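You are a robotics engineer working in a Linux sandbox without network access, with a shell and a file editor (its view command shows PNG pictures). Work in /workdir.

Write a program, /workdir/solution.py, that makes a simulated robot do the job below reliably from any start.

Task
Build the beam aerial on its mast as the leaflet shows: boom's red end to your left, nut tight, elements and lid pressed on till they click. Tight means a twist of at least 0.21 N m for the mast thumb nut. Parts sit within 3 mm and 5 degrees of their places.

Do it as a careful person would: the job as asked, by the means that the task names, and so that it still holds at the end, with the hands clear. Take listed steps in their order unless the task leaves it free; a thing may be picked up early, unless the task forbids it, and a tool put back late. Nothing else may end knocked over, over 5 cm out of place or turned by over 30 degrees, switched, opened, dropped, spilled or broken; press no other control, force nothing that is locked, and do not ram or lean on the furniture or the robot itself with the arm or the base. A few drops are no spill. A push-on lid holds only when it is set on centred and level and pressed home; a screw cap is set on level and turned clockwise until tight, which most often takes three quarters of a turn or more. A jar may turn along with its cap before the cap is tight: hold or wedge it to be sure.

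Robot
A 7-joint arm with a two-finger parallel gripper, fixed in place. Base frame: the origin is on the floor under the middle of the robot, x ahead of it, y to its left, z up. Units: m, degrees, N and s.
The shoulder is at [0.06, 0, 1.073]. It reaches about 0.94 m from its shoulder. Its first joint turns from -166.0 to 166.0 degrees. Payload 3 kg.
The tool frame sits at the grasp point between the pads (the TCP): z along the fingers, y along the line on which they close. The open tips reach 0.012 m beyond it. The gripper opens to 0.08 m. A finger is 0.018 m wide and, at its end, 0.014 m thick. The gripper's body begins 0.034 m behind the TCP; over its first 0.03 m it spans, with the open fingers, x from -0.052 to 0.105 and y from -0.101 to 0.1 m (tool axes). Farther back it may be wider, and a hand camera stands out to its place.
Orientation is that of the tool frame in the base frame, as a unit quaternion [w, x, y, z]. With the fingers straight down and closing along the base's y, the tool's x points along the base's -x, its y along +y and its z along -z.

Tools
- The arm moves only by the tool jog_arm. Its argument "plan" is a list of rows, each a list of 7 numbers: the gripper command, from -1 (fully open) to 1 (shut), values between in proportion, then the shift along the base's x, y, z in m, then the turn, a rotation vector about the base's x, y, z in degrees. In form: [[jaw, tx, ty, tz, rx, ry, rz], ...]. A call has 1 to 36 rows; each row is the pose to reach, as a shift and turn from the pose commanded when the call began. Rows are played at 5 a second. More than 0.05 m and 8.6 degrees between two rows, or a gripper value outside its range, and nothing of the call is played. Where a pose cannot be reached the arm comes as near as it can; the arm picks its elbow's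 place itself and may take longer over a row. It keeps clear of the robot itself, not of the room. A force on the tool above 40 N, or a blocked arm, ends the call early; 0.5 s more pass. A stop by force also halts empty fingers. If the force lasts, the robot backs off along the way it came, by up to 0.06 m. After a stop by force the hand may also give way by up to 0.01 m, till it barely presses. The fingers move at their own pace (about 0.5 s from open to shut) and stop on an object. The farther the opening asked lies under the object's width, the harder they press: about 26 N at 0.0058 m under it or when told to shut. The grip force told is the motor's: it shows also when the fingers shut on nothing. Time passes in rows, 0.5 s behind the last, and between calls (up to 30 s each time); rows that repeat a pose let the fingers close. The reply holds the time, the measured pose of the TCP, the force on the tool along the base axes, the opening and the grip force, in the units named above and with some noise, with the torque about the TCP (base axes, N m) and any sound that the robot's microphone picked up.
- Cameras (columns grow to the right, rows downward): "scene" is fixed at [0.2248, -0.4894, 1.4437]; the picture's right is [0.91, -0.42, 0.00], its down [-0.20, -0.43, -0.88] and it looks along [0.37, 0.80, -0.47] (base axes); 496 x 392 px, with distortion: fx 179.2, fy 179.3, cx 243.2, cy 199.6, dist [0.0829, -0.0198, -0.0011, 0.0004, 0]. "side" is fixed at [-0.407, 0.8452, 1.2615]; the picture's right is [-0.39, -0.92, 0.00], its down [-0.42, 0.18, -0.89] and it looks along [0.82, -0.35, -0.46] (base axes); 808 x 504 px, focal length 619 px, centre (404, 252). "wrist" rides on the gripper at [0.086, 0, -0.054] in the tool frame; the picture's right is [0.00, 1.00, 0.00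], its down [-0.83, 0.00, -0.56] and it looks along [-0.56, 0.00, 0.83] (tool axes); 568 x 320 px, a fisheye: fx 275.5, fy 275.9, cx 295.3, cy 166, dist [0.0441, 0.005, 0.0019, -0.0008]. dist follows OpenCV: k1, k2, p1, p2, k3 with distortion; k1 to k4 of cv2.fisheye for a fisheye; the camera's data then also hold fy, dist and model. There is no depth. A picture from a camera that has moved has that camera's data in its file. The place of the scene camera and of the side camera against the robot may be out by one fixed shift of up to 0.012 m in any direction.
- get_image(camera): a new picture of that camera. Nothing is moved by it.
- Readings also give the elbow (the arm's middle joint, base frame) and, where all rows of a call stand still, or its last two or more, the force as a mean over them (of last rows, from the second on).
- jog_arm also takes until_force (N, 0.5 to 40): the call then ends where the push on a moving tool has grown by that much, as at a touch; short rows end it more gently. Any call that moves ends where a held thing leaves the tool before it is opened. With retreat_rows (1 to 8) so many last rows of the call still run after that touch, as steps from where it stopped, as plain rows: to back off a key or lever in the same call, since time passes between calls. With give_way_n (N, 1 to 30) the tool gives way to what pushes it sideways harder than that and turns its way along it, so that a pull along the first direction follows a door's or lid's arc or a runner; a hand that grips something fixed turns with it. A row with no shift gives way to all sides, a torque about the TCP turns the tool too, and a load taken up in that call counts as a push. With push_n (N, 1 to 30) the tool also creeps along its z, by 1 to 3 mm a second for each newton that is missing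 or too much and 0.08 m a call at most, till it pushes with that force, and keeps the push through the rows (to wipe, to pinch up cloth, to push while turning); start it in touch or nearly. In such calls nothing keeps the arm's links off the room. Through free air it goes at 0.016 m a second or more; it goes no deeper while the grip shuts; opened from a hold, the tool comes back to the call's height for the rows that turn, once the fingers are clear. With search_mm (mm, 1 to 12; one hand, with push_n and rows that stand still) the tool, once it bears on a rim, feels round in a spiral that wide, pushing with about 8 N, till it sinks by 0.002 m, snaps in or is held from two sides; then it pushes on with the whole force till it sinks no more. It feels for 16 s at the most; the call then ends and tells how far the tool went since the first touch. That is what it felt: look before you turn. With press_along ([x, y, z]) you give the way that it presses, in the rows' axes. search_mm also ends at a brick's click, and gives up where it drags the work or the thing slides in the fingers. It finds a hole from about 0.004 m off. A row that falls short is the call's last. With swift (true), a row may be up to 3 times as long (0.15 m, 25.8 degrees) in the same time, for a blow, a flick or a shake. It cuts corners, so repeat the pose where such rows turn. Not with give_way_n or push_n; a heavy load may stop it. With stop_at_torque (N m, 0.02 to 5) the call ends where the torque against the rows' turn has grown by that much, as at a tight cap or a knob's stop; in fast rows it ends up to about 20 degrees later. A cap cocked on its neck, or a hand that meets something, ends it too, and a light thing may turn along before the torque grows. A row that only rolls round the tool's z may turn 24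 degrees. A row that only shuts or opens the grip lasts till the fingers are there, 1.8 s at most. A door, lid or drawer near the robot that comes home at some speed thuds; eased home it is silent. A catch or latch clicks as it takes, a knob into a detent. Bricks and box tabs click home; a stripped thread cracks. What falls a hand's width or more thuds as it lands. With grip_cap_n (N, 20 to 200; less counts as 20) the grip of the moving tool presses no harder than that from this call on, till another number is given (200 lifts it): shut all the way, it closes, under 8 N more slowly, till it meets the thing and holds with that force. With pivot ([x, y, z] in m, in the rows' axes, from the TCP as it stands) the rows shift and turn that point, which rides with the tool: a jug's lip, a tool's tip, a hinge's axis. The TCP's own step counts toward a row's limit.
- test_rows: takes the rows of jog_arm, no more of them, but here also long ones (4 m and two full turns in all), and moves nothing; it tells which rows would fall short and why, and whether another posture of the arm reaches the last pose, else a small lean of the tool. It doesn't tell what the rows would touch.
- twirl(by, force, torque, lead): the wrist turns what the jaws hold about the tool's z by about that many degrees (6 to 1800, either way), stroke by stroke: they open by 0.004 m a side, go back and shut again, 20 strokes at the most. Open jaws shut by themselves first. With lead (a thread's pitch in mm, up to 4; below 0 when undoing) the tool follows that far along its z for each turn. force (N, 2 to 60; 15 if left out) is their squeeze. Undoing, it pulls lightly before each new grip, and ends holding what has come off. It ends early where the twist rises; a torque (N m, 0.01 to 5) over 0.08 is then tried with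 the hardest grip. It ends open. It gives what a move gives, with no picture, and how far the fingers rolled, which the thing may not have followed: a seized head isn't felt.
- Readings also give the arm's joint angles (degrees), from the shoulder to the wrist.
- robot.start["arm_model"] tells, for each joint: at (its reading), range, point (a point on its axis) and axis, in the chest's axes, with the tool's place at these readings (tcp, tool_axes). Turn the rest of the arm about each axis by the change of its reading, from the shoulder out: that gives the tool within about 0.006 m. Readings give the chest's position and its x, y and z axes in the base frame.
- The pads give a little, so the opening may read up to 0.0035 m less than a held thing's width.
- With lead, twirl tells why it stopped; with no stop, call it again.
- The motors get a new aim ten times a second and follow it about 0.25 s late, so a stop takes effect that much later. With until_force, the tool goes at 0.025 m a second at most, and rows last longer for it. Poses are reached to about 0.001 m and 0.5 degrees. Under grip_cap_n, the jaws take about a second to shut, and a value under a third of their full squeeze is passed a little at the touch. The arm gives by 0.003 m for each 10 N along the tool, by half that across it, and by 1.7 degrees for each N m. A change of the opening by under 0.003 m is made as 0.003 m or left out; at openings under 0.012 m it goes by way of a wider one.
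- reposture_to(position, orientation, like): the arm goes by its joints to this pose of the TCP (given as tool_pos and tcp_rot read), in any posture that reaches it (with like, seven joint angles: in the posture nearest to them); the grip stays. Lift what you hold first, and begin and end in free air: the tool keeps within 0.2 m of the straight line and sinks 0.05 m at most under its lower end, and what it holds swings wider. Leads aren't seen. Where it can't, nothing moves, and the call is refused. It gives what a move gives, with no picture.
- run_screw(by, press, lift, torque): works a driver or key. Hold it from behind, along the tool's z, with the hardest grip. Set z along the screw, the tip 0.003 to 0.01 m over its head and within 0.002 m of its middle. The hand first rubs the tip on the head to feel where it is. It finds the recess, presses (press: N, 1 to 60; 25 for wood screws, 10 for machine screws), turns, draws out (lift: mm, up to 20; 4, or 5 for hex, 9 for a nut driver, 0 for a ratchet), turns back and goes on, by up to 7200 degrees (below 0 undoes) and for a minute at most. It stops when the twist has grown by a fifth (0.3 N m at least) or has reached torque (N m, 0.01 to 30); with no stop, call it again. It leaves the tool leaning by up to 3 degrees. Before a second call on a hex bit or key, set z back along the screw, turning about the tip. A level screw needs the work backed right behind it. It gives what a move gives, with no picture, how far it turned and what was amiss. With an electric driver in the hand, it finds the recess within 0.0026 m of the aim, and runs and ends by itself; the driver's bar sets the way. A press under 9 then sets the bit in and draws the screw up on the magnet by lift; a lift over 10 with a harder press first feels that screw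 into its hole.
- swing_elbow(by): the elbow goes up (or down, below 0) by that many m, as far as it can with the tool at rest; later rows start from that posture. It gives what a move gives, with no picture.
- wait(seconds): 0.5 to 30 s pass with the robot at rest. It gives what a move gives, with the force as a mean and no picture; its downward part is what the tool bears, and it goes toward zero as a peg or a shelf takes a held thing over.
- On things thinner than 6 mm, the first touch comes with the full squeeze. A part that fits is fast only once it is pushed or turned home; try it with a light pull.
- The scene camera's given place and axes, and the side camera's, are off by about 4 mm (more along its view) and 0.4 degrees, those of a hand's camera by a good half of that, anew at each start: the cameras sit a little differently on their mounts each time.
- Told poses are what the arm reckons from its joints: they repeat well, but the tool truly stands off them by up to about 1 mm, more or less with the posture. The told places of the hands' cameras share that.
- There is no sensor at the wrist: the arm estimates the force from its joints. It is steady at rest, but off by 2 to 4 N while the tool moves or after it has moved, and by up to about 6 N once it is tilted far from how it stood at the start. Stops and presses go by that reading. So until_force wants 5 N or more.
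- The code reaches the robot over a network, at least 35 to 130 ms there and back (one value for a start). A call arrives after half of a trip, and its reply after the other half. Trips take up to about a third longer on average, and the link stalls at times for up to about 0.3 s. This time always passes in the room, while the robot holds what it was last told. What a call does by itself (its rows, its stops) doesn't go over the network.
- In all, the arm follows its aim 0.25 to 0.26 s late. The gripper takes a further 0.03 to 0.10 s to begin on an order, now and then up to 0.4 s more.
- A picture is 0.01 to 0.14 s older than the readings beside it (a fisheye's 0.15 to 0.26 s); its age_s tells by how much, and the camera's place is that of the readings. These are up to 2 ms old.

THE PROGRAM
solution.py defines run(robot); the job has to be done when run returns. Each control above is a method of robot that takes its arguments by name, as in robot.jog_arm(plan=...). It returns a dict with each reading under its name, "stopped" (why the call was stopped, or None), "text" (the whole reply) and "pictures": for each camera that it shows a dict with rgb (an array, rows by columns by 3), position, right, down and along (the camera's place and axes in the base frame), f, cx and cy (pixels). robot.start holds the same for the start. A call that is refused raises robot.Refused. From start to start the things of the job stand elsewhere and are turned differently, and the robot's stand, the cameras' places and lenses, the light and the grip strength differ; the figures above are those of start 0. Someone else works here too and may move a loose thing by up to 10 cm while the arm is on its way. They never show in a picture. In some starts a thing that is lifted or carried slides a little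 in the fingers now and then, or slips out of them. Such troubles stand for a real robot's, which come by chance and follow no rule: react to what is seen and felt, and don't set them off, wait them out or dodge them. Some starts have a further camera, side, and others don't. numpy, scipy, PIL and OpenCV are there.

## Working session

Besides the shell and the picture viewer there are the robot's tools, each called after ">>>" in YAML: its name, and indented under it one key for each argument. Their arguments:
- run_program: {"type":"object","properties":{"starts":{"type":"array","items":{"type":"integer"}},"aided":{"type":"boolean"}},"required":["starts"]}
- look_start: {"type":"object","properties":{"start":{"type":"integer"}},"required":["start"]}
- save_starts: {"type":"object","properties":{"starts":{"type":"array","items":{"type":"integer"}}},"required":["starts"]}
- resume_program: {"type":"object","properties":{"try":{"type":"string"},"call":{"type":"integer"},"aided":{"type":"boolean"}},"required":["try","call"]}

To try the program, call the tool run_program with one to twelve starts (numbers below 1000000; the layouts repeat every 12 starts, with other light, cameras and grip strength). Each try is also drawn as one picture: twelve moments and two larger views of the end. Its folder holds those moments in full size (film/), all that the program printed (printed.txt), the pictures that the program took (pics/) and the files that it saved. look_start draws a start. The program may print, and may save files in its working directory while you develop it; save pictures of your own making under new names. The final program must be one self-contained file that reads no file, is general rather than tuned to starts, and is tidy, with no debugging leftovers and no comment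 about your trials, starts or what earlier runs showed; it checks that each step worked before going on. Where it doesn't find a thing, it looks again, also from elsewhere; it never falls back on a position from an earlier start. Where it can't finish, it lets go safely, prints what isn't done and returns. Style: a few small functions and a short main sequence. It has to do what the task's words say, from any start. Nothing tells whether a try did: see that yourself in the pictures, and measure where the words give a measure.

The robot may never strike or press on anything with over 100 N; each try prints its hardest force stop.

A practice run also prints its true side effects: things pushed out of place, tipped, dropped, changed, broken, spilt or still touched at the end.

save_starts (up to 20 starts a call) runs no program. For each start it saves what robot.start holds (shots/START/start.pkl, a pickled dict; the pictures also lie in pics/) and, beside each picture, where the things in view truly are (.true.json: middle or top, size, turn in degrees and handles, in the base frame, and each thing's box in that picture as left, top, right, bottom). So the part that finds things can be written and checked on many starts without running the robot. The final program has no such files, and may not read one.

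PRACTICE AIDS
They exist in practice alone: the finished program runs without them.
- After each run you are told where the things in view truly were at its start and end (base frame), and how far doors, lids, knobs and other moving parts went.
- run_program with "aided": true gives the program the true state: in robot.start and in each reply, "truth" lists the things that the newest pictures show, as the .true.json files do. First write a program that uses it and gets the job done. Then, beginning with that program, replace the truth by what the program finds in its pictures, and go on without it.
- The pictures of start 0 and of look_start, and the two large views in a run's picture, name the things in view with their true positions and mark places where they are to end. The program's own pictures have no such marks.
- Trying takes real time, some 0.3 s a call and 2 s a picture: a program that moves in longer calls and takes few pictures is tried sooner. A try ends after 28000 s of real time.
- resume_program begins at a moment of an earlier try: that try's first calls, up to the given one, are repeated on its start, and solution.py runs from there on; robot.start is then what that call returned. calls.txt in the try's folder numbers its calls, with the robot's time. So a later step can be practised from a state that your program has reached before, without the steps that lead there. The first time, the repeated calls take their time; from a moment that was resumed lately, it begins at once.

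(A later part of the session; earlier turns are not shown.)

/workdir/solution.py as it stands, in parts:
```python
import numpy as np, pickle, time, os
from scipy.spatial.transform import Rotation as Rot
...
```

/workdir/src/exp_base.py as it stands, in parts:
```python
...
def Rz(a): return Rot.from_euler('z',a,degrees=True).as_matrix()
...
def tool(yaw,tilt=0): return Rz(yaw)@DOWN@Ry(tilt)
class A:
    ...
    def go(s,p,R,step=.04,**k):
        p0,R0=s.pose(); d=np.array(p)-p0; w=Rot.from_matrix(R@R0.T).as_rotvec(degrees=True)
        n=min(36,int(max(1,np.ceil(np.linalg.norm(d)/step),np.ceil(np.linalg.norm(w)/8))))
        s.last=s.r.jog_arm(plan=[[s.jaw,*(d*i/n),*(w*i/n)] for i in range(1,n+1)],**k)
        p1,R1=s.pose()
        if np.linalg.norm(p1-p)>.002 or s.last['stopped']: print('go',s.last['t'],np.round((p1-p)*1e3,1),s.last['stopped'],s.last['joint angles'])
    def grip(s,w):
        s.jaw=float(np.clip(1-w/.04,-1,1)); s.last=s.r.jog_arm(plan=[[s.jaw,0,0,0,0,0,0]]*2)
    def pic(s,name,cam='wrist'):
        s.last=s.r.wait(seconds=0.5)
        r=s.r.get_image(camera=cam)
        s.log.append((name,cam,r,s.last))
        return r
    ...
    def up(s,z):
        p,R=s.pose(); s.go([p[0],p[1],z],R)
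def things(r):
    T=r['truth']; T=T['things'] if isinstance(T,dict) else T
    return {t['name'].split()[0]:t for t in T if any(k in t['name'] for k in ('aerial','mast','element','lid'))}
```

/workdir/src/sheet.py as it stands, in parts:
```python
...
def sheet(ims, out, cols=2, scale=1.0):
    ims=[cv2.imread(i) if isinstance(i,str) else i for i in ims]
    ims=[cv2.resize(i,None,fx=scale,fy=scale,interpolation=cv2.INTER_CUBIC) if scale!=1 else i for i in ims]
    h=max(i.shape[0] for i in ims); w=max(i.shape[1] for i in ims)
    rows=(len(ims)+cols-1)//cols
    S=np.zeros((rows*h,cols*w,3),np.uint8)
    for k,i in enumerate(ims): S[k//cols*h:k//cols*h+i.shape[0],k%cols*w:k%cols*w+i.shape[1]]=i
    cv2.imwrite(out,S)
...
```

View /workdir/v/a.png

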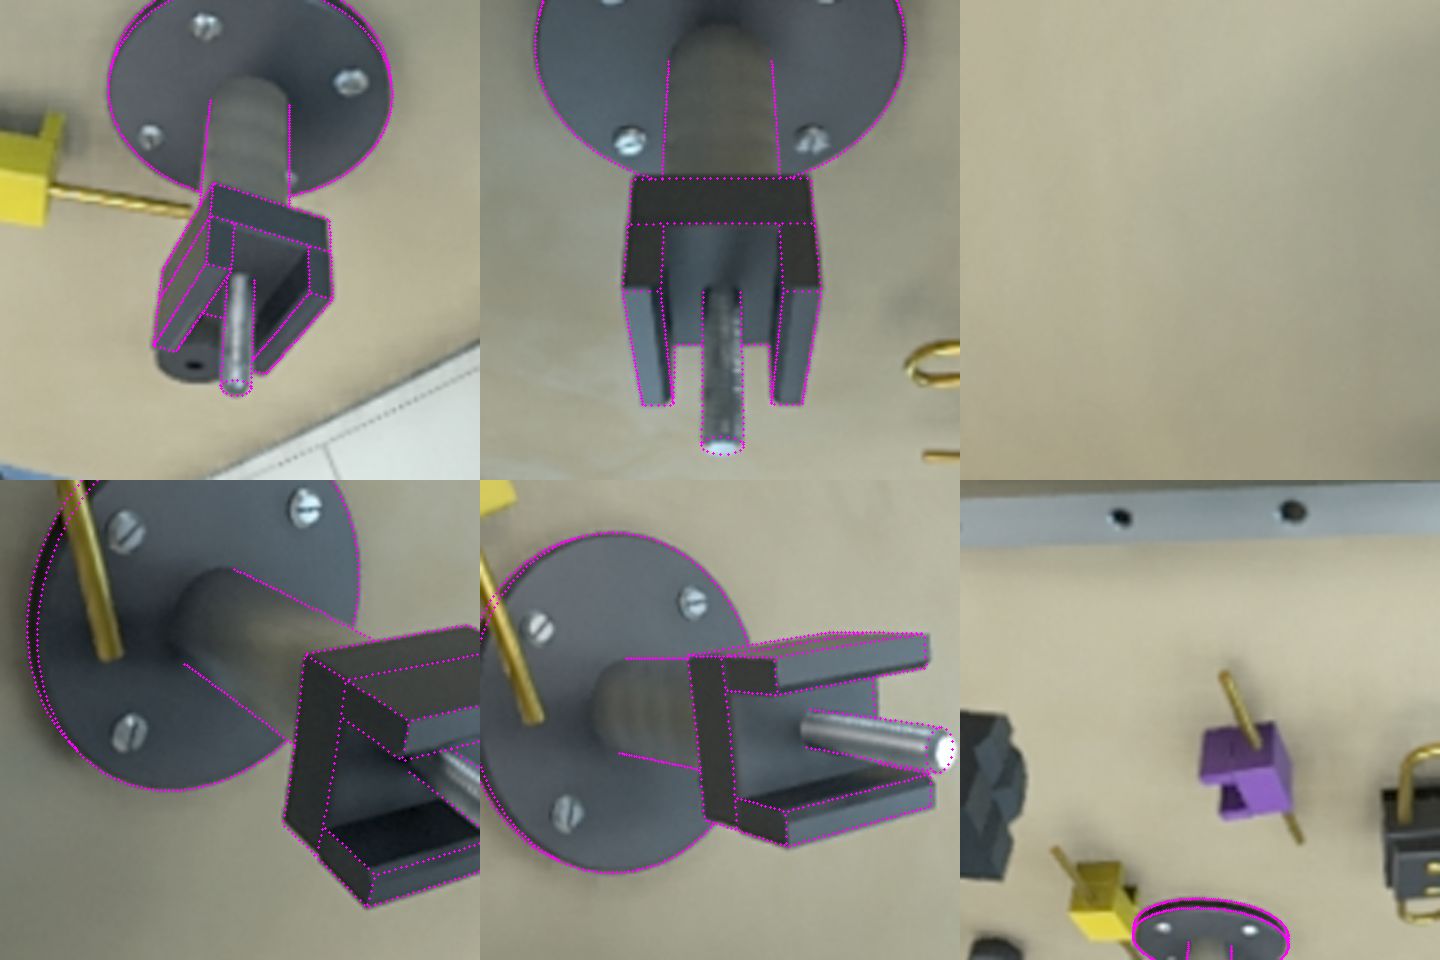

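```bash
cd /workdir
cat src/exp_base.py - > solution.py <<'E'
def say(a,n):
    r=a.last; print(n,r['t'],np.round((np.array(r['tool_pos'])-[.6039,.3648,.74])@Rz(-45)*1e3,1),r['wrist_force'],r['wrist_torque'],r['width'],r['finger_force'],r['stopped'],{k:v for k,v in r.items() if k not in ('t','tool_pos','wrist_force','wrist_torque','width','finger_force','stopped','text','truth','pictures','tcp_rot','joint angles','elbow','chest position','chest axes',"joints allow a turn about the tool's z of")})
def fine(a,p,R):
    a.go(p,R); a.go(p,R)
def pick(a,p,R,w):
    a.up(.9); a.go([p[0],p[1],.9],R); a.grip(w); fine(a,p+[0,0,.02],R); a.go(p,R,step=.01); say(a,'at'); a.grip(0); say(a,'shut'); a.up(.88); say(a,'lifted')
def run(robot):
    a=A(robot); T=things(robot.start)
    m=np.array([.6039,.3648,.74]); u=np.array([.7071,-.7071,0]); v=np.array([.7071,.7071,0]); z=np.array([0,0,1.])
    a.go([.35,.3,1.0],tool(45))
    b=np.array([.398,.218,.74]); bu=Rz(-42.3)[:,0]
    pick(a,b+bu*(.003-.03)+z*.014,tool(-42.3+180),.03); a.pic('boom held')
    R=tool(135); g=m-.03*u
    a.go(g+z*.14,R); fine(a,g+z*(.014+.09),R); a.pic('boom over'); a.pic('s','side'); say(a,'over')
    a.go(g+z*(.014+.057),R,step=.004,until_force=8); say(a,'down'); a.pic('boom down'); a.pic('s','side')
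    a.grip(.03); a.up(.9); a.pic('boom on')
    n=np.array(T['mast']['centre']); n[2]=.74
    pick(a,n+z*.015,tool(0),.045); a.pic('nut held'); a.pic('s','side')
    R=tool(45); a.go(m+z*.14,R); fine(a,m+z*(.015+.09),R); a.pic('nut over'); say(a,'over')
    a.go(m+z*(.015+.074),R,step=.003,until_force=6); say(a,'down'); a.pic('nut down'); a.pic('s','side')
    for i in range(3):
        a.last=robot.twirl(by=1080,force=20,torque=.3,lead=1.0); print(a.last['text']); say(a,'twirl'); a.pic('s','side')
        if a.last['stopped']: break
    a.grip(.045); a.up(.9); a.pic('nut on')
    for name,x,w,h in (('white',-.174,.034,.027),('black',-.128,.046,.025)):
        p=np.array(T[name]['centre']); p[2]=.74
        pick(a,p+z*h,tool(T[name]['yaw']+90),w); a.pic(name+' held')
        g=m+x*u; a.go(g+z*.14,R); fine(a,g+z*(h+.078),R); a.pic(name+' over'); say(a,'over')
        a.go(g+z*(h+.060),R,step=.003,until_force=6); say(a,'down'); a.pic('s','side')
        for k in range(6):
            a.last=robot.jog_arm(plan=[[1,0,0,-.0015,0,0,0]]*3); say(a,'push')
            if 'click' in a.last['text'] or a.last['wrist_force'][2]>30: break
        print(a.last['text']); a.pic(name+' on'); a.pic('s','side')
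        a.grip(w); a.up(.9)
    p=np.array(T['dipole']['centre']); p[2]=.74; h=.014
    pick(a,p+z*h,tool(T['dipole']['yaw']+90+180),.046); a.pic('lid held')
    a.go(g+z*.15,R); fine(a,g+z*(h+.1),R); a.pic('lid over'); say(a,'over')
    a.go(g+z*(h+.085),R,step=.003,until_force=6); say(a,'down'); a.pic('s','side')
    for k in range(8):
        a.last=robot.jog_arm(plan=[[1,0,0,-.0015,0,0,0]]*3); say(a,'push')
        if 'click' in a.last['text'] or a.last['wrist_force'][2]>30: break
    a.pic('lid on'); a.grip(.046); a.up(.92); a.pic('s','side'); a.pic('end')
    pickle.dump(a.log,open('log.pkl','wb'))
E
```

```text
(no output)
```

>>> run_program:
  starts: [6]
  aided: true

```text
start 6: the program ran to its end; ended at 307 s after 156 calls; force stops 0; side effects: none; picture: runs/005_start6/film.png
truly, at the start (base frame, m): aerial boom middle [0.398, 0.218, 0.747], turned -42.0 degrees; mast thumb nut middle [0.701, 0.306, 0.747], turned -24.0 degrees; white reflector element middle [0.576, 0.179, 0.753], turned -42.0 degrees; black dipole element middle [0.467, 0.349, 0.757], turned -41.0 degrees; red director element middle [0.801, 0.139, 0.75], turned 96.0 degrees; orange director element middle [0.317, 0.43, 0.75], turned -87.0 degrees; yellow director element middle [0.595, 0.3, 0.753], turned -34.0 degrees; green director element middle [0.412, 0.391, 0.753], turned -50.0 degrees; blue director element middle [0.619, 0.13, 0.753], turned -35.0 degrees; purple director element middle [0.487, 0.281, 0.75], turned 149.0 degrees; dipole lid middle [0.516, 0.622, 0.746], turned -148.0 degrees; blue test plug middle [0.328, 0.56, 0.746], turned -45.0 degrees; blue test lead middle [0.225, 0.494, 0.743]; blue test plug middle [0.292, 0.597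, 0.746], turned -45.0 degrees; black test plug middle [0.254, 0.635, 0.746], turned -45.0 degrees; black test lead middle [0.151, 0.568, 0.743]
truly, at the end (base frame, m): aerial boom middle [0.398, 0.221, 0.747], turned -44.0 degrees; mast thumb nut middle [0.605, 0.364, 0.822], turned 21.0 degrees; white reflector element middle [0.481, 0.488, 0.753], turned -45.0 degrees; black dipole element middle [0.514, 0.455, 0.757], turned -45.0 degrees; red director element middle [0.801, 0.139, 0.75], turned 96.0 degrees; orange director element middle [0.317, 0.43, 0.75], turned -87.0 degrees; yellow director element middle [0.595, 0.3, 0.753], turned -34.0 degrees; green director element middle [0.412, 0.391, 0.753], turned -50.0 degrees; blue director element middle [0.619, 0.13, 0.753], turned -35.0 degrees; purple director element middle [0.487, 0.281, 0.75], turned 149.0 degrees; dipole lid middle [0.514, 0.455, 0.773], turned 135.0 degrees; blue test plug middle [0.328, 0.56, 0.746], turned -45.0 degrees; beam aerial leaflet middle [0.814, 0.461, 0.873], turned -61.0 degrees; blue test plug middle [0.292, 0.597, 0.746], turned -45.0 degrees; blue test lead middle [0.225, 0.494, 0.743]; black test plug middle [0.254, 0.635, 0.746], turned -45.0 degrees
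mean force': [0.44, -0.36, 0.04]}
push 263.4 [-127.9    0.6   80.2] [0.2, 0.3, 0.1] [-0.21, -0.01, 0.12] 0.031 38.0 None {'mean force': [0.2, 0.06, -0.06]}
push 264.6 [-127.9    0.4   79.2] [-0.1, -0.3, -0.6] [-0.02, -0.01, 0.07] 0.031 38.4 None {'mean force': [-0.37, -0.52, -0.66]}
push 265.8 [-127.9    0.4   77.4] [2.0, -0.1, -0.4] [0.03, 0.26, 0.04] 0.031 38.2 None {'mean force': [1.64, -0.43, -0.12]}
push 266.9 [-128.1    0.2   75.4] [2.1, -0.3, -1.1] [-0.01, 0.27, 0.08] 0.031 38.2 None {'mean force': [2.2, -0.26, -1.26]}
t: 266.9
tool_pos: [0.5135, 0.4555, 0.8154]
tcp_rot: [0.0, -0.383, 0.924, -0.001]
wrist_force: [2.1, -0.3, -1.1]
mean force: [2.2, -0.26, -1.26]
wrist_torque: [-0.01, 0.27, 0.08]
width: 0.031
finger_force: 38.2
joint angles: [34.2, 37.5, 11.5, 105.5, -11.4, 38.1, 7.3]
elbow: [0.2632, 0.1579, 1.275]
joints allow a turn about the tool's z of: [150.0, -240.0]
chest position: [0.0002, 0.0001, 1.0731]
chest axes: [[1.0, 0.0, 0.0], [0.0, 1.0, 0.0], [0.0, 0.0, 1.0]]
at 279.2 [-244.5  119.1   14.7] [0.7, -1.5, 0.3] [0.11, 0.09, -0.02] 0.0461 0.1 None {}
shut 280.4 [-244.3  119.3   14.5] [0.7, -1.5, 0.7] [0.06, 0.06, 0.02] 0.0314 37.6 None {'mean force': [0.64, -1.57, 0.84]}
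lifted 281.8 [-244.3  119.6  139.5] [1.1, 0.5, -0.1] [-0.13, 0.08, 0.1] 0.0314 37.9 None {}
over 288.5 [-127.2    0.4  114.1] [-0.4, -2.0, 0.6] [-0.02, 0.05, 0.06] 0.0314 38.4 None {'mean force': [-0.45, -2.06, 0.5]}
down 290.3 [-128.    -0.7   98.8] [2.5, -0.3, 0.1] [-0.05, 0.04, -0.01] 0.0314 38.1 None {}
push 292.6 [-128.3   -0.6   97.4] [2.2, -1.5, 1.0] [0.09, 0.03, -0.04] 0.0314 38.0 None {'mean force': [2.22, -1.4, 0.93]}
push 293.8 [-128.1   -0.4   95.9] [2.1, -0.8, 0.8] [-0.05, -0.02, 0.01] 0.0314 38.5 None {'mean force': [2.11, -0.65, 0.8]}
push 295.0 [-128.3   -0.6   94.5] [1.9, 0.5, 1.3] [-0.05, 0.06, -0.03] 0.0314 37.9 None {'mean force': [2.04, 0.4, 1.43]}
push 296.2 [-128.1   -0.6   93.1] [1.1, 0.0, 2.1] [0.03, 0.01, 0.02] 0.0314 38.3 None {'mean force': [1.06, 0.21, 2.08]}
push 297.3 [-128.2   -0.4   91.1] [2.0, -1.4, 0.5] [0.11, 0.17, -0.04] 0.0314 37.7 None {'mean force': [1.92, -1.32, 0.61]}
push 298.5 [-128.2   -0.4   89.5] [1.7, -0.1, -0.5] [-0.06, 0.2, 0.07] 0.0314 37.9 None {'mean force': [1.82, -0.23, -0.29]}
push 299.7 [-128.4   -0.6   88. ] [0.2, -1.5, 0.4] [0.05, 0.04, 0.2] 0.0314 37.5 None {'mean force': [0.26, -1.4, 0.33]}
push 300.9 [-128.3   -0.4   86.5] [2.3, -1.5, -0.5] [0.12, 0.25, 0.24] 0.0314 37.8 None {'mean force': [2.2, -1.37, -0.45]}
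```

```bash
cd /workdir; head -42 runs/005_start6/printed.txt | cut -c1-260; python3 - <<'E'
import sys; sys.path.insert(0,'src')
from geo import *; from sheet import sheet
L=pickle.load(open('runs/005_start6/log.pkl','rb'))
def im(k):
    n,c,r,l=L[k]; im=r['pictures'][c]['rgb'][:,:,::-1].copy()
    if c=='side': im=cv2.resize(im[240:400,180:464],None,fx=2,fy=2)
    cv2.putText(im,f'{k} {n}',(3,15),0,.5,(0,0,255),1); return im
sheet([im(k) for k in (0,1,6,7,8,9,10,14,15) if k<len(L)],'v/a.png',3)
E
```

```text
at 10.4 [ -68.9 -250.5   14.3] [0.3, -0.7, -0.5] [-0.08, -0.06, 0.1] 0.0301 0.0 None {}
shut 11.6 [ -69.  -250.9   13.9] [1.2, 0.7, 0.2] [-0.37, -0.17, 0.07] 0.0147 37.8 None {'mean force': [1.19, -0.91, 0.46]}
go 12.8 [  0.1   0.  -29.2] stopped in row 4: the held thing left the tool; the commanded pose is now the measured one [61.9, 2.0, -24.8, 157.1, 2.2, 21.1, -102.2]
lifted 12.8 [ -68.9 -250.8  110.8] [0.4, -0.5, -0.7] [0.0, -0.02, 0.1] 0.0 28.5 stopped in row 4: the held thing left the tool; the commanded pose is now the measured one {'stopped in row 4': 'the held thing left the tool; the commanded pose is now the measure
over 19.8 [-30.5  -0.2 103.6] [1.6, -1.2, -1.4] [-0.03, 0.1, 0.1] 0.0 28.9 None {'mean force': [1.42, -1.26, -1.47]}
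down 22.3 [-29.3   0.4  71.3] [1.9, -1.3, 0.6] [0.09, 0.09, -0.06] 0.0 28.5 None {}
at 37.2 [109.8  27.1  15.1] [1.2, -1.4, 0.5] [0.02, -0.1, -0.06] 0.0451 0.0 None {}
shut 38.4 [110.   26.9  15.1] [1.2, -1.5, 0.4] [0.02, -0.11, -0.08] 0.0269 38.5 None {'mean force': [1.19, -1.54, 0.36]}
lifted 39.9 [110.5  26.6 140.5] [1.9, -2.1, -0.1] [0.14, 0.12, -0.04] 0.0269 37.7 None {}
over 46.6 [ 6.00e-01 -1.00e-01  1.05e+02] [2.0, -2.2, -0.2] [0.11, 0.11, -0.1] 0.0269 37.6 None {'mean force': [1.9, -2.24, -0.24]}
go 48.4 [ 0.3 -0.8  6.9] stopped in row 6: the force on the tool changed by as much as was asked; the commanded pose now lies on the row's line, as far along as the tool got [63.4, 42.0, -32.8, 101.7, 30.0, 45.2, -29.4]
down 48.4 [ 0.8 -0.4 95.9] [-0.2, -2.8, 0.0] [0.15, 0.01, 0.05] 0.0269 37.9 stopped in row 6: the force on the tool changed by as much as was asked; the commanded pose now lies on the row's line, as far along as the tool got {'stopped in row 6': "the force on 
t: 111.8
tool_pos: [0.6041, 0.3644, 0.8342]
tcp_rot: [-0.001, 0.74, 0.672, -0.001]
wrist_force: [0.9, 0.1, -0.1]
mean force: [0.74, 0.03, 0.03]
wrist_torque: [-0.05, 0.1, -0.13]
width: 0.0422
finger_force: 0.1
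joint angles: [53.0, 38.7, -21.0, 102.3, 19.5, 42.7, 117.3]
elbow: [0.2389, 0.188, 1.2711]
chest position: [0.0002, 0.0001, 1.0731]
chest axes: [[1.0, 0.0, 0.0], [0.0, 1.0, 0.0], [0.0, 0.0, 1.0]]
fingers rolled: 1040.0
strokes: 7
twirl 111.8 [ 0.4 -0.1 94.2] [0.9, 0.1, -0.1] [-0.05, 0.1, -0.13] 0.0422 0.1 None {'mean force': [0.74, 0.03, 0.03], 'fingers rolled': 1040.0, 'strokes': 7}
t: 172.3
tool_pos: [0.6044, 0.3643, 0.8322]
tcp_rot: [-0.003, 0.744, 0.668, -0.005]
wrist_force: [1.4, -0.4, 0.2]
mean force: [1.06, -0.85, 0.33]
wrist_torque: [0.0, 0.05, 0.01]
width: 0.0422
finger_force: 0.1
joint angles: [51.7, 38.9, -19.7, 101.7, 18.4, 43.3, 118.4]
elbow: [0.242, 0.186, 1.2699]
chest position: [0.0002, 0.0001, 1.0731]
chest axes: [[1.0, 0.0, 0.0], [0.0, 1.0, 0.0], [0.0, 0.0, 1.0]]
fingers rolled: 900.0
strokes: 6
twirl 172.3 [ 0.7  0.  92.2] [1.4, -0.4, 0.2] [0.0, 0.05, 0.01] 0.0422 0.1 None {'mean force': [1.06, -0.85, 0.33], 'fingers rolled': 900.0, 'strokes': 6}
```

View /workdir/v/a.png

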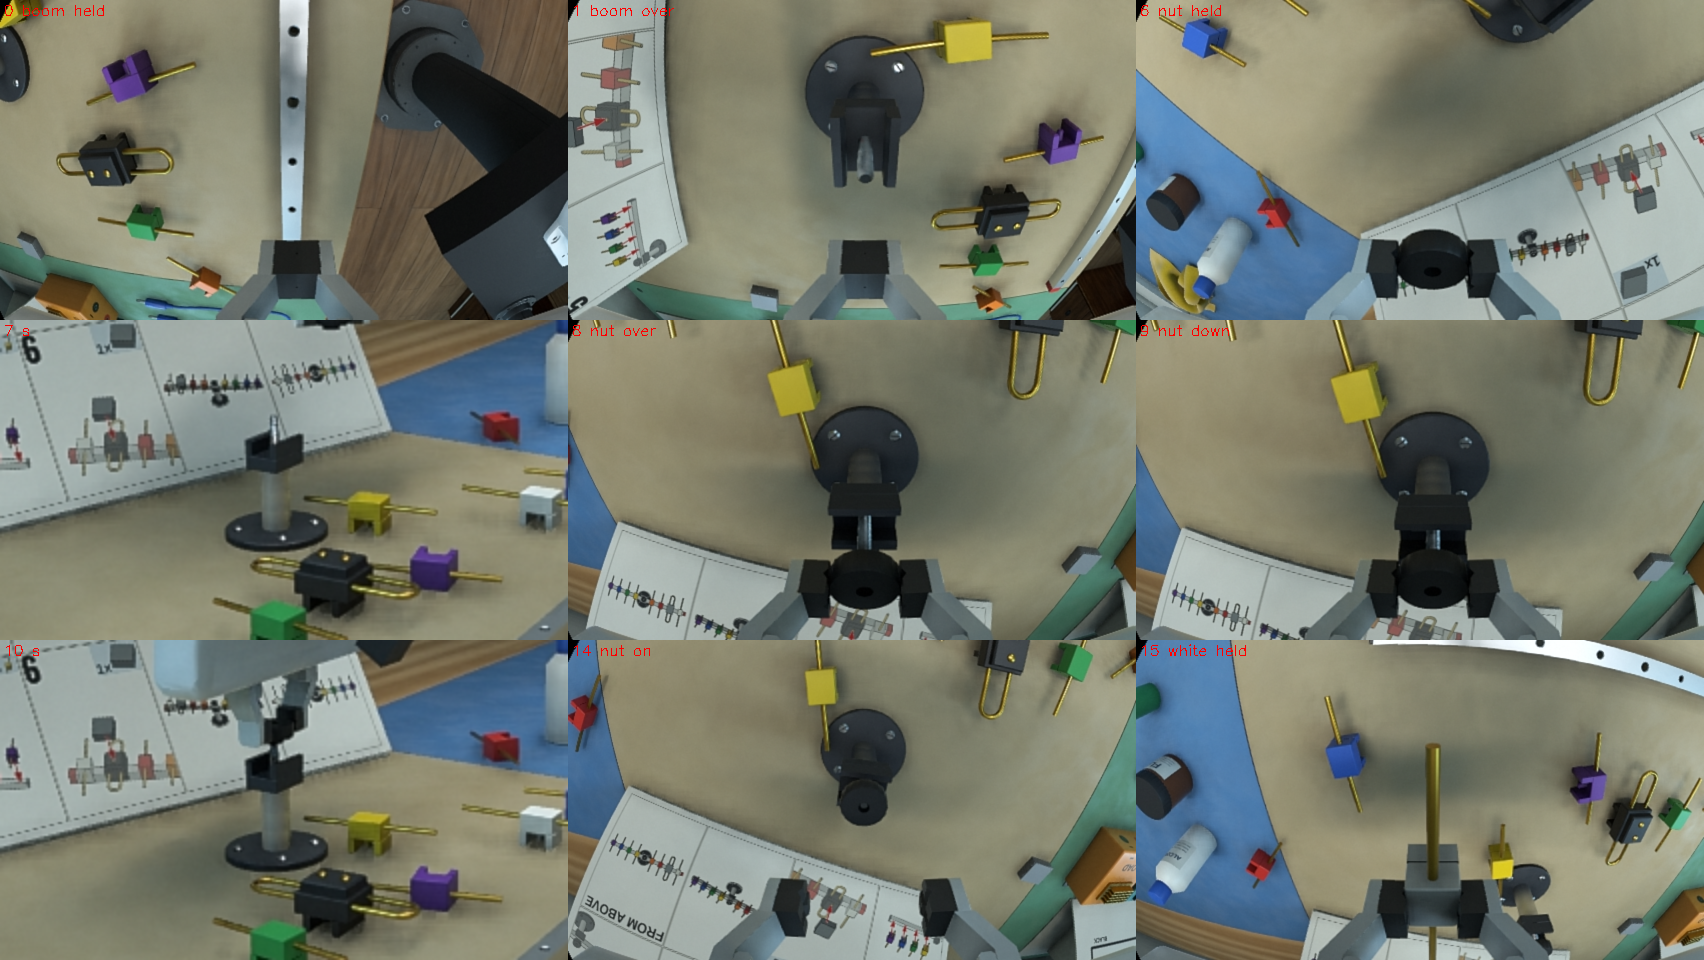

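```bash
cd /workdir; sed -n 43,64p runs/005_start6/printed.txt | cut -c1-200; python3 - <<'E'
s=open('solution.py').read()
s=s.replace("""a.pic('boom held')
""","""r=a.pic('boom held')
    for k in range(3):
        if a.last['width']>.01: break
        B=things(r)['aerial']; print(B); b=np.array(B['centre']); b[2]=.74; bu=Rz(B['yaw'])[:,0]
        pick(a,b+bu*(.003-.03)+z*.014,tool(B['yaw']+180),.03); r=a.pic('boom held')
""")
s=s.replace("""{k:v for k,v in r.items() if k not in ('t',""","""{k:v for k,v in r.items() if not k.startswith('stopped') and k not in ('mean force','t',""")
s=s.replace("print(a.last['text']); say(a,'twirl')","say(a,'twirl')").replace("print(a.last['text']); a.pic(name","a.pic(name").replace("r['stopped'],{","(r['stopped'] or '')[:90],{")
open('solution.py','w').write(s)
E
```

```text
t: 208.7
tool_pos: [0.6041, 0.3641, 0.8314]
tcp_rot: [-0.007, -0.452, 0.892, -0.001]
wrist_force: [1.9, -1.9, 0.4]
mean force: [2.0, -1.92, 0.29]
wrist_torque: [0.12, 0.08, 0.13]
width: 0.0426
finger_force: 0.1
joint angles: [24.1, 37.5, 10.6, 102.0, -9.7, 42.2, -14.0]
elbow: [0.2878, 0.119, 1.2741]
chest position: [0.0002, 0.0001, 1.0731]
chest axes: [[1.0, 0.0, 0.0], [0.0, 1.0, 0.0], [0.0, 0.0, 1.0]]
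fingers rolled: 230.0
strokes: 4
stopped: the twist at the wrist rose to the torque asked for
twirl 208.7 [ 0.6 -0.4 91.4] [1.9, -1.9, 0.4] [0.12, 0.08, 0.13] 0.0426 0.1 the twist at the wrist rose to the torque asked for {'mean force': [2.0, -1.92, 0.29], 'fingers rolled': 230.0, 'strokes': 4
at 219.6 [ 112.1 -152.1   26.4] [1.3, -0.8, 0.7] [-0.02, -0.03, 0.2] 0.0336 0.0 None {}
shut 220.7 [ 110.9 -151.5   26.6] [1.1, -0.9, 0.1] [0.14, 0.12, 0.01] 0.0192 37.5 None {'mean force': [1.1, -0.76, 0.54]}
lifted 221.9 [ 111.7 -151.3  140.5] [1.8, -2.3, -0.6] [0.2, 0.01, 0.09] 0.0192 37.9 None {}
over 228.0 [-1.738e+02 -1.000e-01  1.055e+02] [2.1, -1.1, -1.3] [0.19, 0.26, -0.04] 0.0192 38.2 None {'mean force': [2.04, -1.21, -1.33]}
down 230.1 [-173.8   -0.3   86.4] [0.7, -0.9, -0.4] [0.07, -0.03, 0.02] 0.0192 38.2 None {}
push 232.4 [-173.7   -0.3   85.1] [1.4, -1.0, 0.3] [0.09, 0.08, 0.06] 0.0192 37.9 None {'mean force': [1.49, -1.01, 0.18]}
```

>>> run_program:
  starts: [6]
  aided: true

```text
start 6: the program ran to its end; ended at 161 s after 156 calls; force stops 3, the hardest at 48 N; side effects: none; picture: runs/006_start6/film.png
truly, at the start (base frame, m): aerial boom middle [0.398, 0.218, 0.747], turned -42.0 degrees; mast thumb nut middle [0.701, 0.306, 0.747], turned -24.0 degrees; white reflector element middle [0.576, 0.179, 0.753], turned -42.0 degrees; black dipole element middle [0.467, 0.349, 0.757], turned -41.0 degrees; red director element middle [0.801, 0.139, 0.75], turned 96.0 degrees; orange director element middle [0.317, 0.43, 0.75], turned -87.0 degrees; yellow director element middle [0.595, 0.3, 0.753], turned -34.0 degrees; green director element middle [0.412, 0.391, 0.753], turned -50.0 degrees; blue director element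 middle [0.619, 0.13, 0.753], turned -35.0 degrees; purple director element middle [0.487, 0.281, 0.75], turned 149.0 degrees; dipole lid middle [0.516, 0.622, 0.746], turned -148.0 degrees; blue test plug middle [0.328, 0.56, 0.746], turned -45.0 degrees; blue test lead middle [0.225, 0.494, 0.743]; blue test plug middle [0.292, 0.597, 0.746], turned -45.0 degrees; black test plug middle [0.254, 0.635, 0.746], turned -45.0 degrees; black test lead middle [0.151, 0.568, 0.743]
truly, at the end (base frame, m): aerial boom middle [0.602, 0.367, 0.809], turned -46.0 degrees; mast thumb nut middle [0.701, 0.306, 0.747], turned -24.0 degrees; white reflector element middle [0.48, 0.492, 0.802], turned -45.0 degrees; black dipole element middle [0.512, 0.459, 0.811], turned -46.0 degrees; red director element middle [0.801, 0.139, 0.75], turned 96.0 degrees; orange director element middle [0.317, 0.43, 0.75], turned -87.0 degrees; yellow director element middle [0.595, 0.3, 0.753], turned -34.0 degrees; green director element middle [0.412, 0.391, 0.753], turned -50.0 degrees; blue director element middle [0.619, 0.13, 0.753], turned -35.0 degrees; purple director element middle [0.487, 0.281, 0.75], turned 149.0 degrees; dipole lid middle [0.511, 0.46, 0.827], turned 134.0 degrees; blue test plug middle [0.328, 0.56, 0.746], turned -45.0 degrees; beam aerial leaflet middle [0.814, 0.461, 0.873], turned -61.0 degrees; blue test plug middle [0.292, 0.597, 0.746], turned -45.0 degrees; blue test lead middle [0.225, 0.494, 0.743]; black test plug middle [0.254, 0.635, 0.746], turned -45.0 degrees
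ps so far': '3, the hardest at 48 N'}
push 114.2 [-128.1   -0.3   83.1] [2.4, 0.5, 3.9] [-0.18, 0.17, -0.1] 0.031 38.0  {'stops so far': '3, the hardest at 48 N'}
push 115.3 [-1.282e+02 -1.000e-01  8.190e+01] [2.3, -0.5, 3.8] [-0.04, 0.22, -0.06] 0.031 37.9  {'stops so far': '3, the hardest at 48 N'}
push 116.5 [-1.282e+02 -1.000e-01  8.130e+01] [2.1, -1.2, 5.0] [-0.06, 0.13, -0.1] 0.031 37.9  {'stops so far': '3, the hardest at 48 N'}
push 117.7 [-127.9   -0.5   80.2] [1.1, -2.0, 6.4] [0.1, 0.02, -0.06] 0.031 37.9  {'stops so far': '3, the hardest at 48 N'}
push 118.9 [-1.281e+02  1.000e-01  7.940e+01] [0.2, -1.4, 8.5] [0.05, -0.03, -0.05] 0.031 37.6  {'stops so far': '3, the hardest at 48 N'}
go 124.3 [-0.6 -1.  -3.9] None [76.3, 33.2, -34.4, 105.6, 24.4, 48.5, -15.1]
at 132.2 [-244.2  120.2   13.9] [-0.3, 0.0, 0.4] [0.02, -0.12, 0.1] 0.0461 0.0  {'stops so far': '3, the hardest at 48 N'}
shut 133.4 [-244.3  119.9   13.8] [-1.4, -0.7, 0.3] [0.15, -0.18, 0.07] 0.0314 38.4  {'stops so far': '3, the hardest at 48 N'}
lifted 134.8 [-244.5  120.3  139.9] [1.8, 0.1, -0.3] [-0.03, 0.12, 0.15] 0.0314 37.9  {'stops so far': '3, the hardest at 48 N'}
over 141.1 [-128.6   -0.9  113. ] [-0.3, -0.3, 0.3] [0.0, 0.05, 0.08] 0.0314 38.3  {'stops so far': '3, the hardest at 48 N'}
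down 142.8 [-128.5    0.2   99. ] [1.3, -2.4, -0.2] [0.0, 0.18, 0.13] 0.0314 37.5  {'stops so far': '3, the hardest at 48 N'}
push 145.1 [-128.5    0.2   98.2] [1.5, -1.5, 0.6] [0.0, 0.09, 0.15] 0.0314 38.1  {'stops so far': '3, the hardest at 48 N'}
push 146.3 [-128.6   -0.    96.6] [1.0, -0.7, 0.8] [-0.05, 0.1, 0.1] 0.0314 37.6  {'stops so far': '3, the hardest at 48 N'}
push 147.4 [-128.6    0.2   94.9] [1.5, -0.6, 2.8] [0.05, 0.24, 0.1] 0.0314 38.4  {'stops so far': '3, the hardest at 48 N'}
push 148.6 [-128.6    0.2   93.8] [0.0, -0.7, 3.1] [0.2, 0.08, 0.02] 0.0314 38.3  {'stops so far': '3, the hardest at 48 N'}
push 149.8 [-128.3    0.2   93. ] [0.3, -0.1, 4.4] [0.03, 0.12, -0.1] 0.0314 37.8  {'stops so far': '3, the hardest at 48 N'}
push 151.0 [-129.3    0.6   91.8] [-0.3, -0.6, 5.1] [-0.06, 0.23, -0.03] 0.0314 37.9  {'stops so far': '3, the hardest at 48 N'}
push 152.1 [-129.4    1.    90.9] [-0.7, 0.2, 5.4] [-0.09, 0.33, 0.02] 0.0314 38.0  {'stops so far': '3, the hardest at 48 N'}
push 153.3 [-129.8    0.4   89.8] [-1.8, 0.9, 8.4] [-0.03, 0.32, -0.11] 0.0314 37.5  {'stops so far': '3, the hardest at 48 N'}
go 158.2 [ 2.9 -2.8 -4.8] None [76.5, 31.7, -35.0, 104.7, 22.9, 50.9, -14.3]
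```

```bash
cd /workdir; head -45 runs/006_start6/printed.txt | sed "s/{'stops so far.*//" | cut -c1-190; python3 - <<'E'
import sys; sys.path.insert(0,'src')
from geo import *; from sheet import sheet
L=pickle.load(open('runs/006_start6/log.pkl','rb'))
def im(k):
    n,c,r,l=L[k]; im=r['pictures'][c]['rgb'][:,:,::-1].copy()
    if c=='side': im=cv2.resize(im[240:400,180:464],None,fx=2,fy=2)
    cv2.putText(im,f'{k} {n}',(3,15),0,.5,(0,0,255),1); return im
sheet([im(k) for k in (1,2,3,4,5,6) if k<len(L)],'v/a.png',3)
E
```

```text
at 10.4 [ -69.2 -250.9   13.9] [0.7, -0.8, 0.0] [-0.06, -0.07, 0.13] 0.0301 0.2  {}
shut 11.6 [ -69.2 -251.    13.8] [0.4, -0.8, -0.2] [-0.04, -0.02, -0.04] 0.0147 37.7  {}
lifted 13.1 [ -68.7 -251.2  139.7] [0.8, -1.4, -1.3] [0.18, 0.09, -0.03] 0.0147 38.2  {}
over 20.0 [-29.8  -0.2 103.5] [0.9, -0.7, -1.0] [-0.08, 0.06, 0.08] 0.0147 38.1  {}
go 22.5 [ 0.1 -0.1  2.3] None [54.7, 40.1, -19.5, 103.4, 19.2, 39.6, -110.2]
down 22.5 [-29.8  -0.   73.3] [1.0, -1.8, 3.7] [0.11, 0.0, -0.05] 0.0147 38.2  {}
go 36.2 [ 2.2  2.4 36.1] stopped in row 4: the force on the tool passed its limit at 41 N (the readings are from after the stop); the commanded pose is now the measured one [56.1, 57.3, -39.
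go 37.4 [ 2.7  3.2 34.3] stopped in row 1: the force on the tool passed its limit at 40 N (the readings are from after the stop); the commanded pose is now the measured one [55.9, 57.6, -39.
go 38.7 [ 3.5  4.2 54.5] stopped in row 4: the force on the tool passed its limit at 48 N (the readings are from after the stop); the commanded pose is now the measured one [55.7, 57.8, -39.
at 38.7 [109.7  32.5  69.5] [-1.7, -2.9, 9.8] [0.06, 0.19, -0.08] 0.0448 0.2 stopped in row 4: the force on the tool passed its limit at 48 N (the readings are from af 
shut 39.9 [110.1  32.2  65. ] [1.0, 0.5, 0.3] [-0.2, -0.07, -0.01] 0.0 29.5  
lifted 40.9 [110.5  32.1 140.8] [2.1, -2.1, -1.2] [0.02, 0.19, -0.08] 0.0 30.0  
over 47.6 [ -0.2  -0.8 104.6] [1.4, -1.5, 0.7] [0.15, 0.07, 0.04] 0.0 29.0  
go 49.2 [ 0.  -0.3  8.5] stopped in row 5: the force on the tool changed by as much as was asked; the commanded pose now lies on the row's line, as far along as the tool got [64.0, 42.3, -33
down 49.2 [ 0.2 -0.2 97.5] [0.1, -2.3, 0.9] [0.14, -0.05, 0.09] 0.0 29.7 stopped in row 5: the force on the tool changed by as much as was asked; the commanded pos 
twirl 53.6 [ 0.1 -0.3 97.5] [0.3, -2.1, 0.6] [0.13, -0.05, 0.06] 0.0 29.2 the jaws are shut, and hold nothing 
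twirl 56.9 [ 0.1 -0.3 97.5] [0.2, -1.9, 0.7] [0.11, -0.03, 0.05] 0.0 29.9 the jaws are shut, and hold nothing 
twirl 60.1 [ 0.1 -0.3 97.5] [0.1, -2.0, 0.6] [0.1, -0.05, 0.05] 0.0 29.8 the jaws are shut, and hold nothing 
at 71.2 [ 111.5 -151.7   26.2] [0.2, -1.8, 1.4] [0.36, -0.1, 0.12] 0.0336 0.1  
shut 72.4 [ 111.6 -151.6   26.2] [-0.2, -0.3, 0.6] [0.06, -0.21, 0.07] 0.0192 37.5  
lifted 73.5 [ 111.5 -152.1  140.1] [0.9, -1.1, -2.2] [0.09, -0.02, -0.09] 0.0192 37.7  
over 80.0 [-1.742e+02  1.000e-01  1.044e+02] [0.7, -0.1, 0.9] [0.04, 0.07, 0.05] 0.0192 38.0  
down 81.9 [-174.5    0.3   86.8] [0.6, -0.5, -1.2] [-0.1, -0.01, 0.11] 0.0192 38.3  
push 84.2 [-174.2   -0.    85.6] [0.6, -0.9, 1.5] [-0.02, -0.05, 0.13] 0.0192 37.8  
push 85.4 [-1.743e+02  1.000e-01  8.450e+01] [1.5, -2.1, -1.7] [0.13, 0.17, 0.13] 0.0192 37.9  
push 86.6 [-1.742e+02  1.000e-01  8.260e+01] [1.8, -2.1, 0.2] [0.18, 0.19, 0.15] 0.0192 37.7  
push 87.8 [-174.4   -0.    81.5] [2.6, -1.5, 1.3] [0.16, 0.21, 0.11] 0.0192 38.5  
push 88.9 [-1.74e+02  1.00e-01  7.96e+01] [3.0, -2.2, 1.6] [0.19, 0.26, 0.2] 0.0192 37.6  
push 90.1 [-1.739e+02  1.000e-01  7.840e+01] [1.7, -2.0, 1.3] [0.14, 0.04, 0.15] 0.0192 37.7  
at 101.5 [ -85.9 -108.1   24.8] [-0.2, -1.5, -0.6] [0.17, 0.01, 0.07] 0.0461 0.1  
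shut 102.7 [ -85.8 -108.    25. ] [1.1, -0.8, -1.2] [0.08, 0.12, 0.06] 0.031 37.7  
lifted 103.8 [ -85.6 -107.8  140.1] [0.6, -0.2, -0.9] [-0.13, -0.04, 0.01] 0.031 38.0  
over 108.8 [-127.9    0.5  102.3] [0.6, 0.0, -1.6] [-0.1, -0.02, -0.07] 0.031 38.0  
down 110.6 [-128.2   -0.2   85.3] [1.4, -0.3, 1.6] [-0.11, 0.06, -0.09] 0.031 37.8  
push 113.0 [-128.4   -0.4   84.6] [1.8, 0.0, 2.1] [-0.14, 0.1, -0.09] 0.031 38.3  
push 114.2 [-128.1   -0.3   83.1] [2.4, 0.5, 3.9] [-0.18, 0.17, -0.1] 0.031 38.0  
push 115.3 [-1.282e+02 -1.000e-01  8.190e+01] [2.3, -0.5, 3.8] [-0.04, 0.22, -0.06] 0.031 37.9  
push 116.5 [-1.282e+02 -1.000e-01  8.130e+01] [2.1, -1.2, 5.0] [-0.06, 0.13, -0.1] 0.031 37.9  
push 117.7 [-127.9   -0.5   80.2] [1.1, -2.0, 6.4] [0.1, 0.02, -0.06] 0.031 37.9  
push 118.9 [-1.281e+02  1.000e-01  7.940e+01] [0.2, -1.4, 8.5] [0.05, -0.03, -0.05] 0.031 37.6  
go 124.3 [-0.6 -1.  -3.9] None [76.3, 33.2, -34.4, 105.6, 24.4, 48.5, -15.1]
at 132.2 [-244.2  120.2   13.9] [-0.3, 0.0, 0.4] [0.02, -0.12, 0.1] 0.0461 0.0  
shut 133.4 [-244.3  119.9   13.8] [-1.4, -0.7, 0.3] [0.15, -0.18, 0.07] 0.0314 38.4  
lifted 134.8 [-244.5  120.3  139.9] [1.8, 0.1, -0.3] [-0.03, 0.12, 0.15] 0.0314 37.9  
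over 141.1 [-128.6   -0.9  113. ] [-0.3, -0.3, 0.3] [0.0, 0.05, 0.08] 0.0314 38.3  
```

View /workdir/v/a.png

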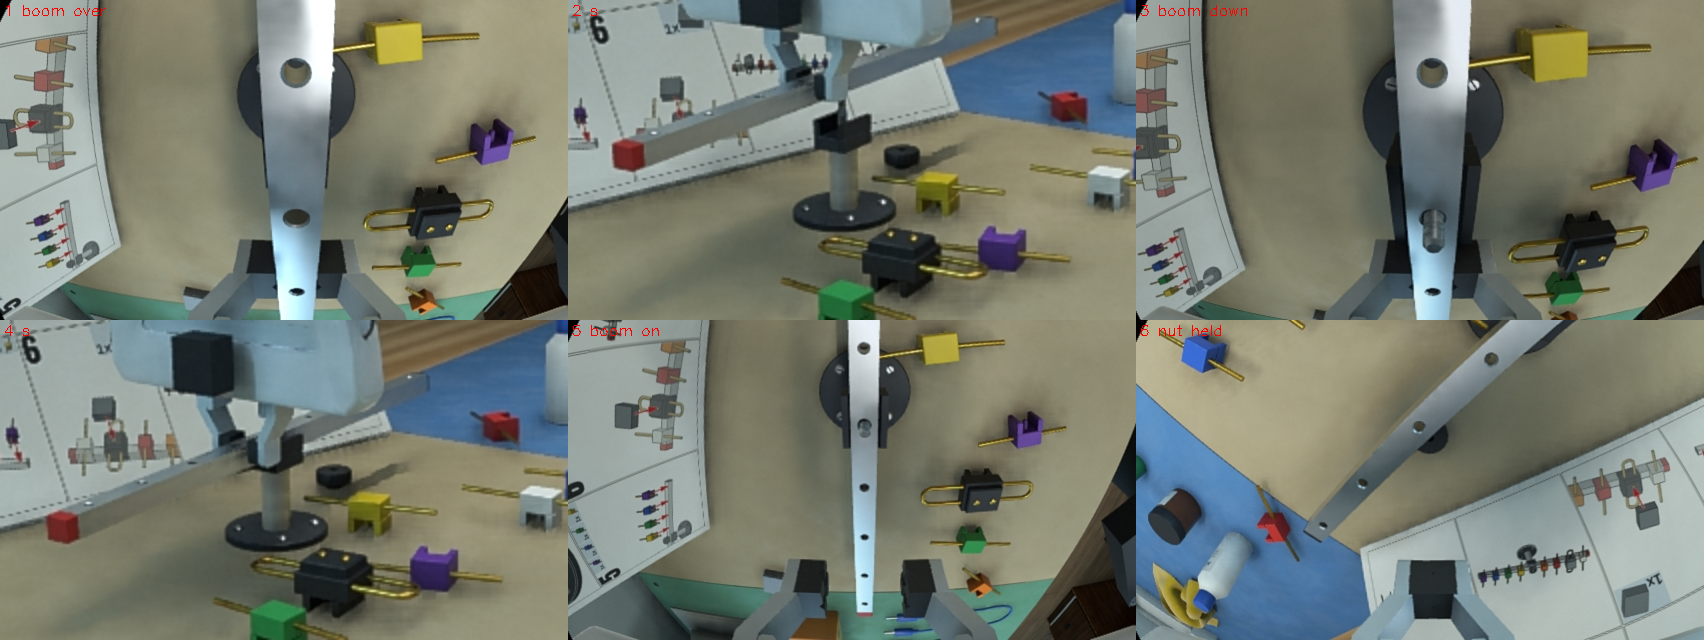

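```bash
cd /workdir; python3 - <<'E'
s=open('solution.py').read()
s=s.replace("""    b=np.array([.398""","""    n=np.array(T['mast']['centre']); n[2]=.74
    pick(a,n+z*.015,tool(0),.045); n=m+.045*u-.15*v; a.go(n+z*.14,tool(45)); a.go(n+z*.03,tool(45)); a.go(n+z*.0155,tool(45),step=.01); a.grip(.04); a.up(.9)
    b=np.array([.398""")
s=s.replace("""    n=np.array(T['mast']['centre']); n[2]=.74
    pick(a,n+z*.015,tool(0),.045); a.pic""","""    pick(a,n+z*.015,tool(45),.045); a.pic""")
s=s.replace("range(6)","range(10)").replace("not k.startswith('stopped')","not k.startswith('stop')").replace("import numpy as np,","import numpy as np; np.set_printoptions(suppress=True)\nimport")
s=s.replace("""    pickle.dump""","""    p=np.array(T['orange']['centre']); ze=Rz(T['orange']['yaw'])[:,0]; rod=p+.0065*ze
    R=tool(T['orange']['yaw']+180,-33); p=rod-.0148*R[:,2]
    a.go([p[0],p[1],.92],R); a.grip(.04); fine(a,p-.03*R[:,2],R); a.go(p,R,step=.01); a.pic('corner'); a.grip(0); say(a,'shut'); a.pic('corner shut'); a.up(.82)
    R=tool(T['orange']['yaw']+180,52); p=np.array([.37,.25,.74+.0205])-.0148*R[:,2]
    a.go(p+z*.06,R); a.pic('rolled'); a.go(p,R,step=.01); say(a,'set'); a.pic('set'); a.pic('s','side'); a.grip(.04); a.up(.85); a.pic('stood')
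    pickle.dump""")
open('solution.py','w').write(s)
E
```

```text
(no output)
```

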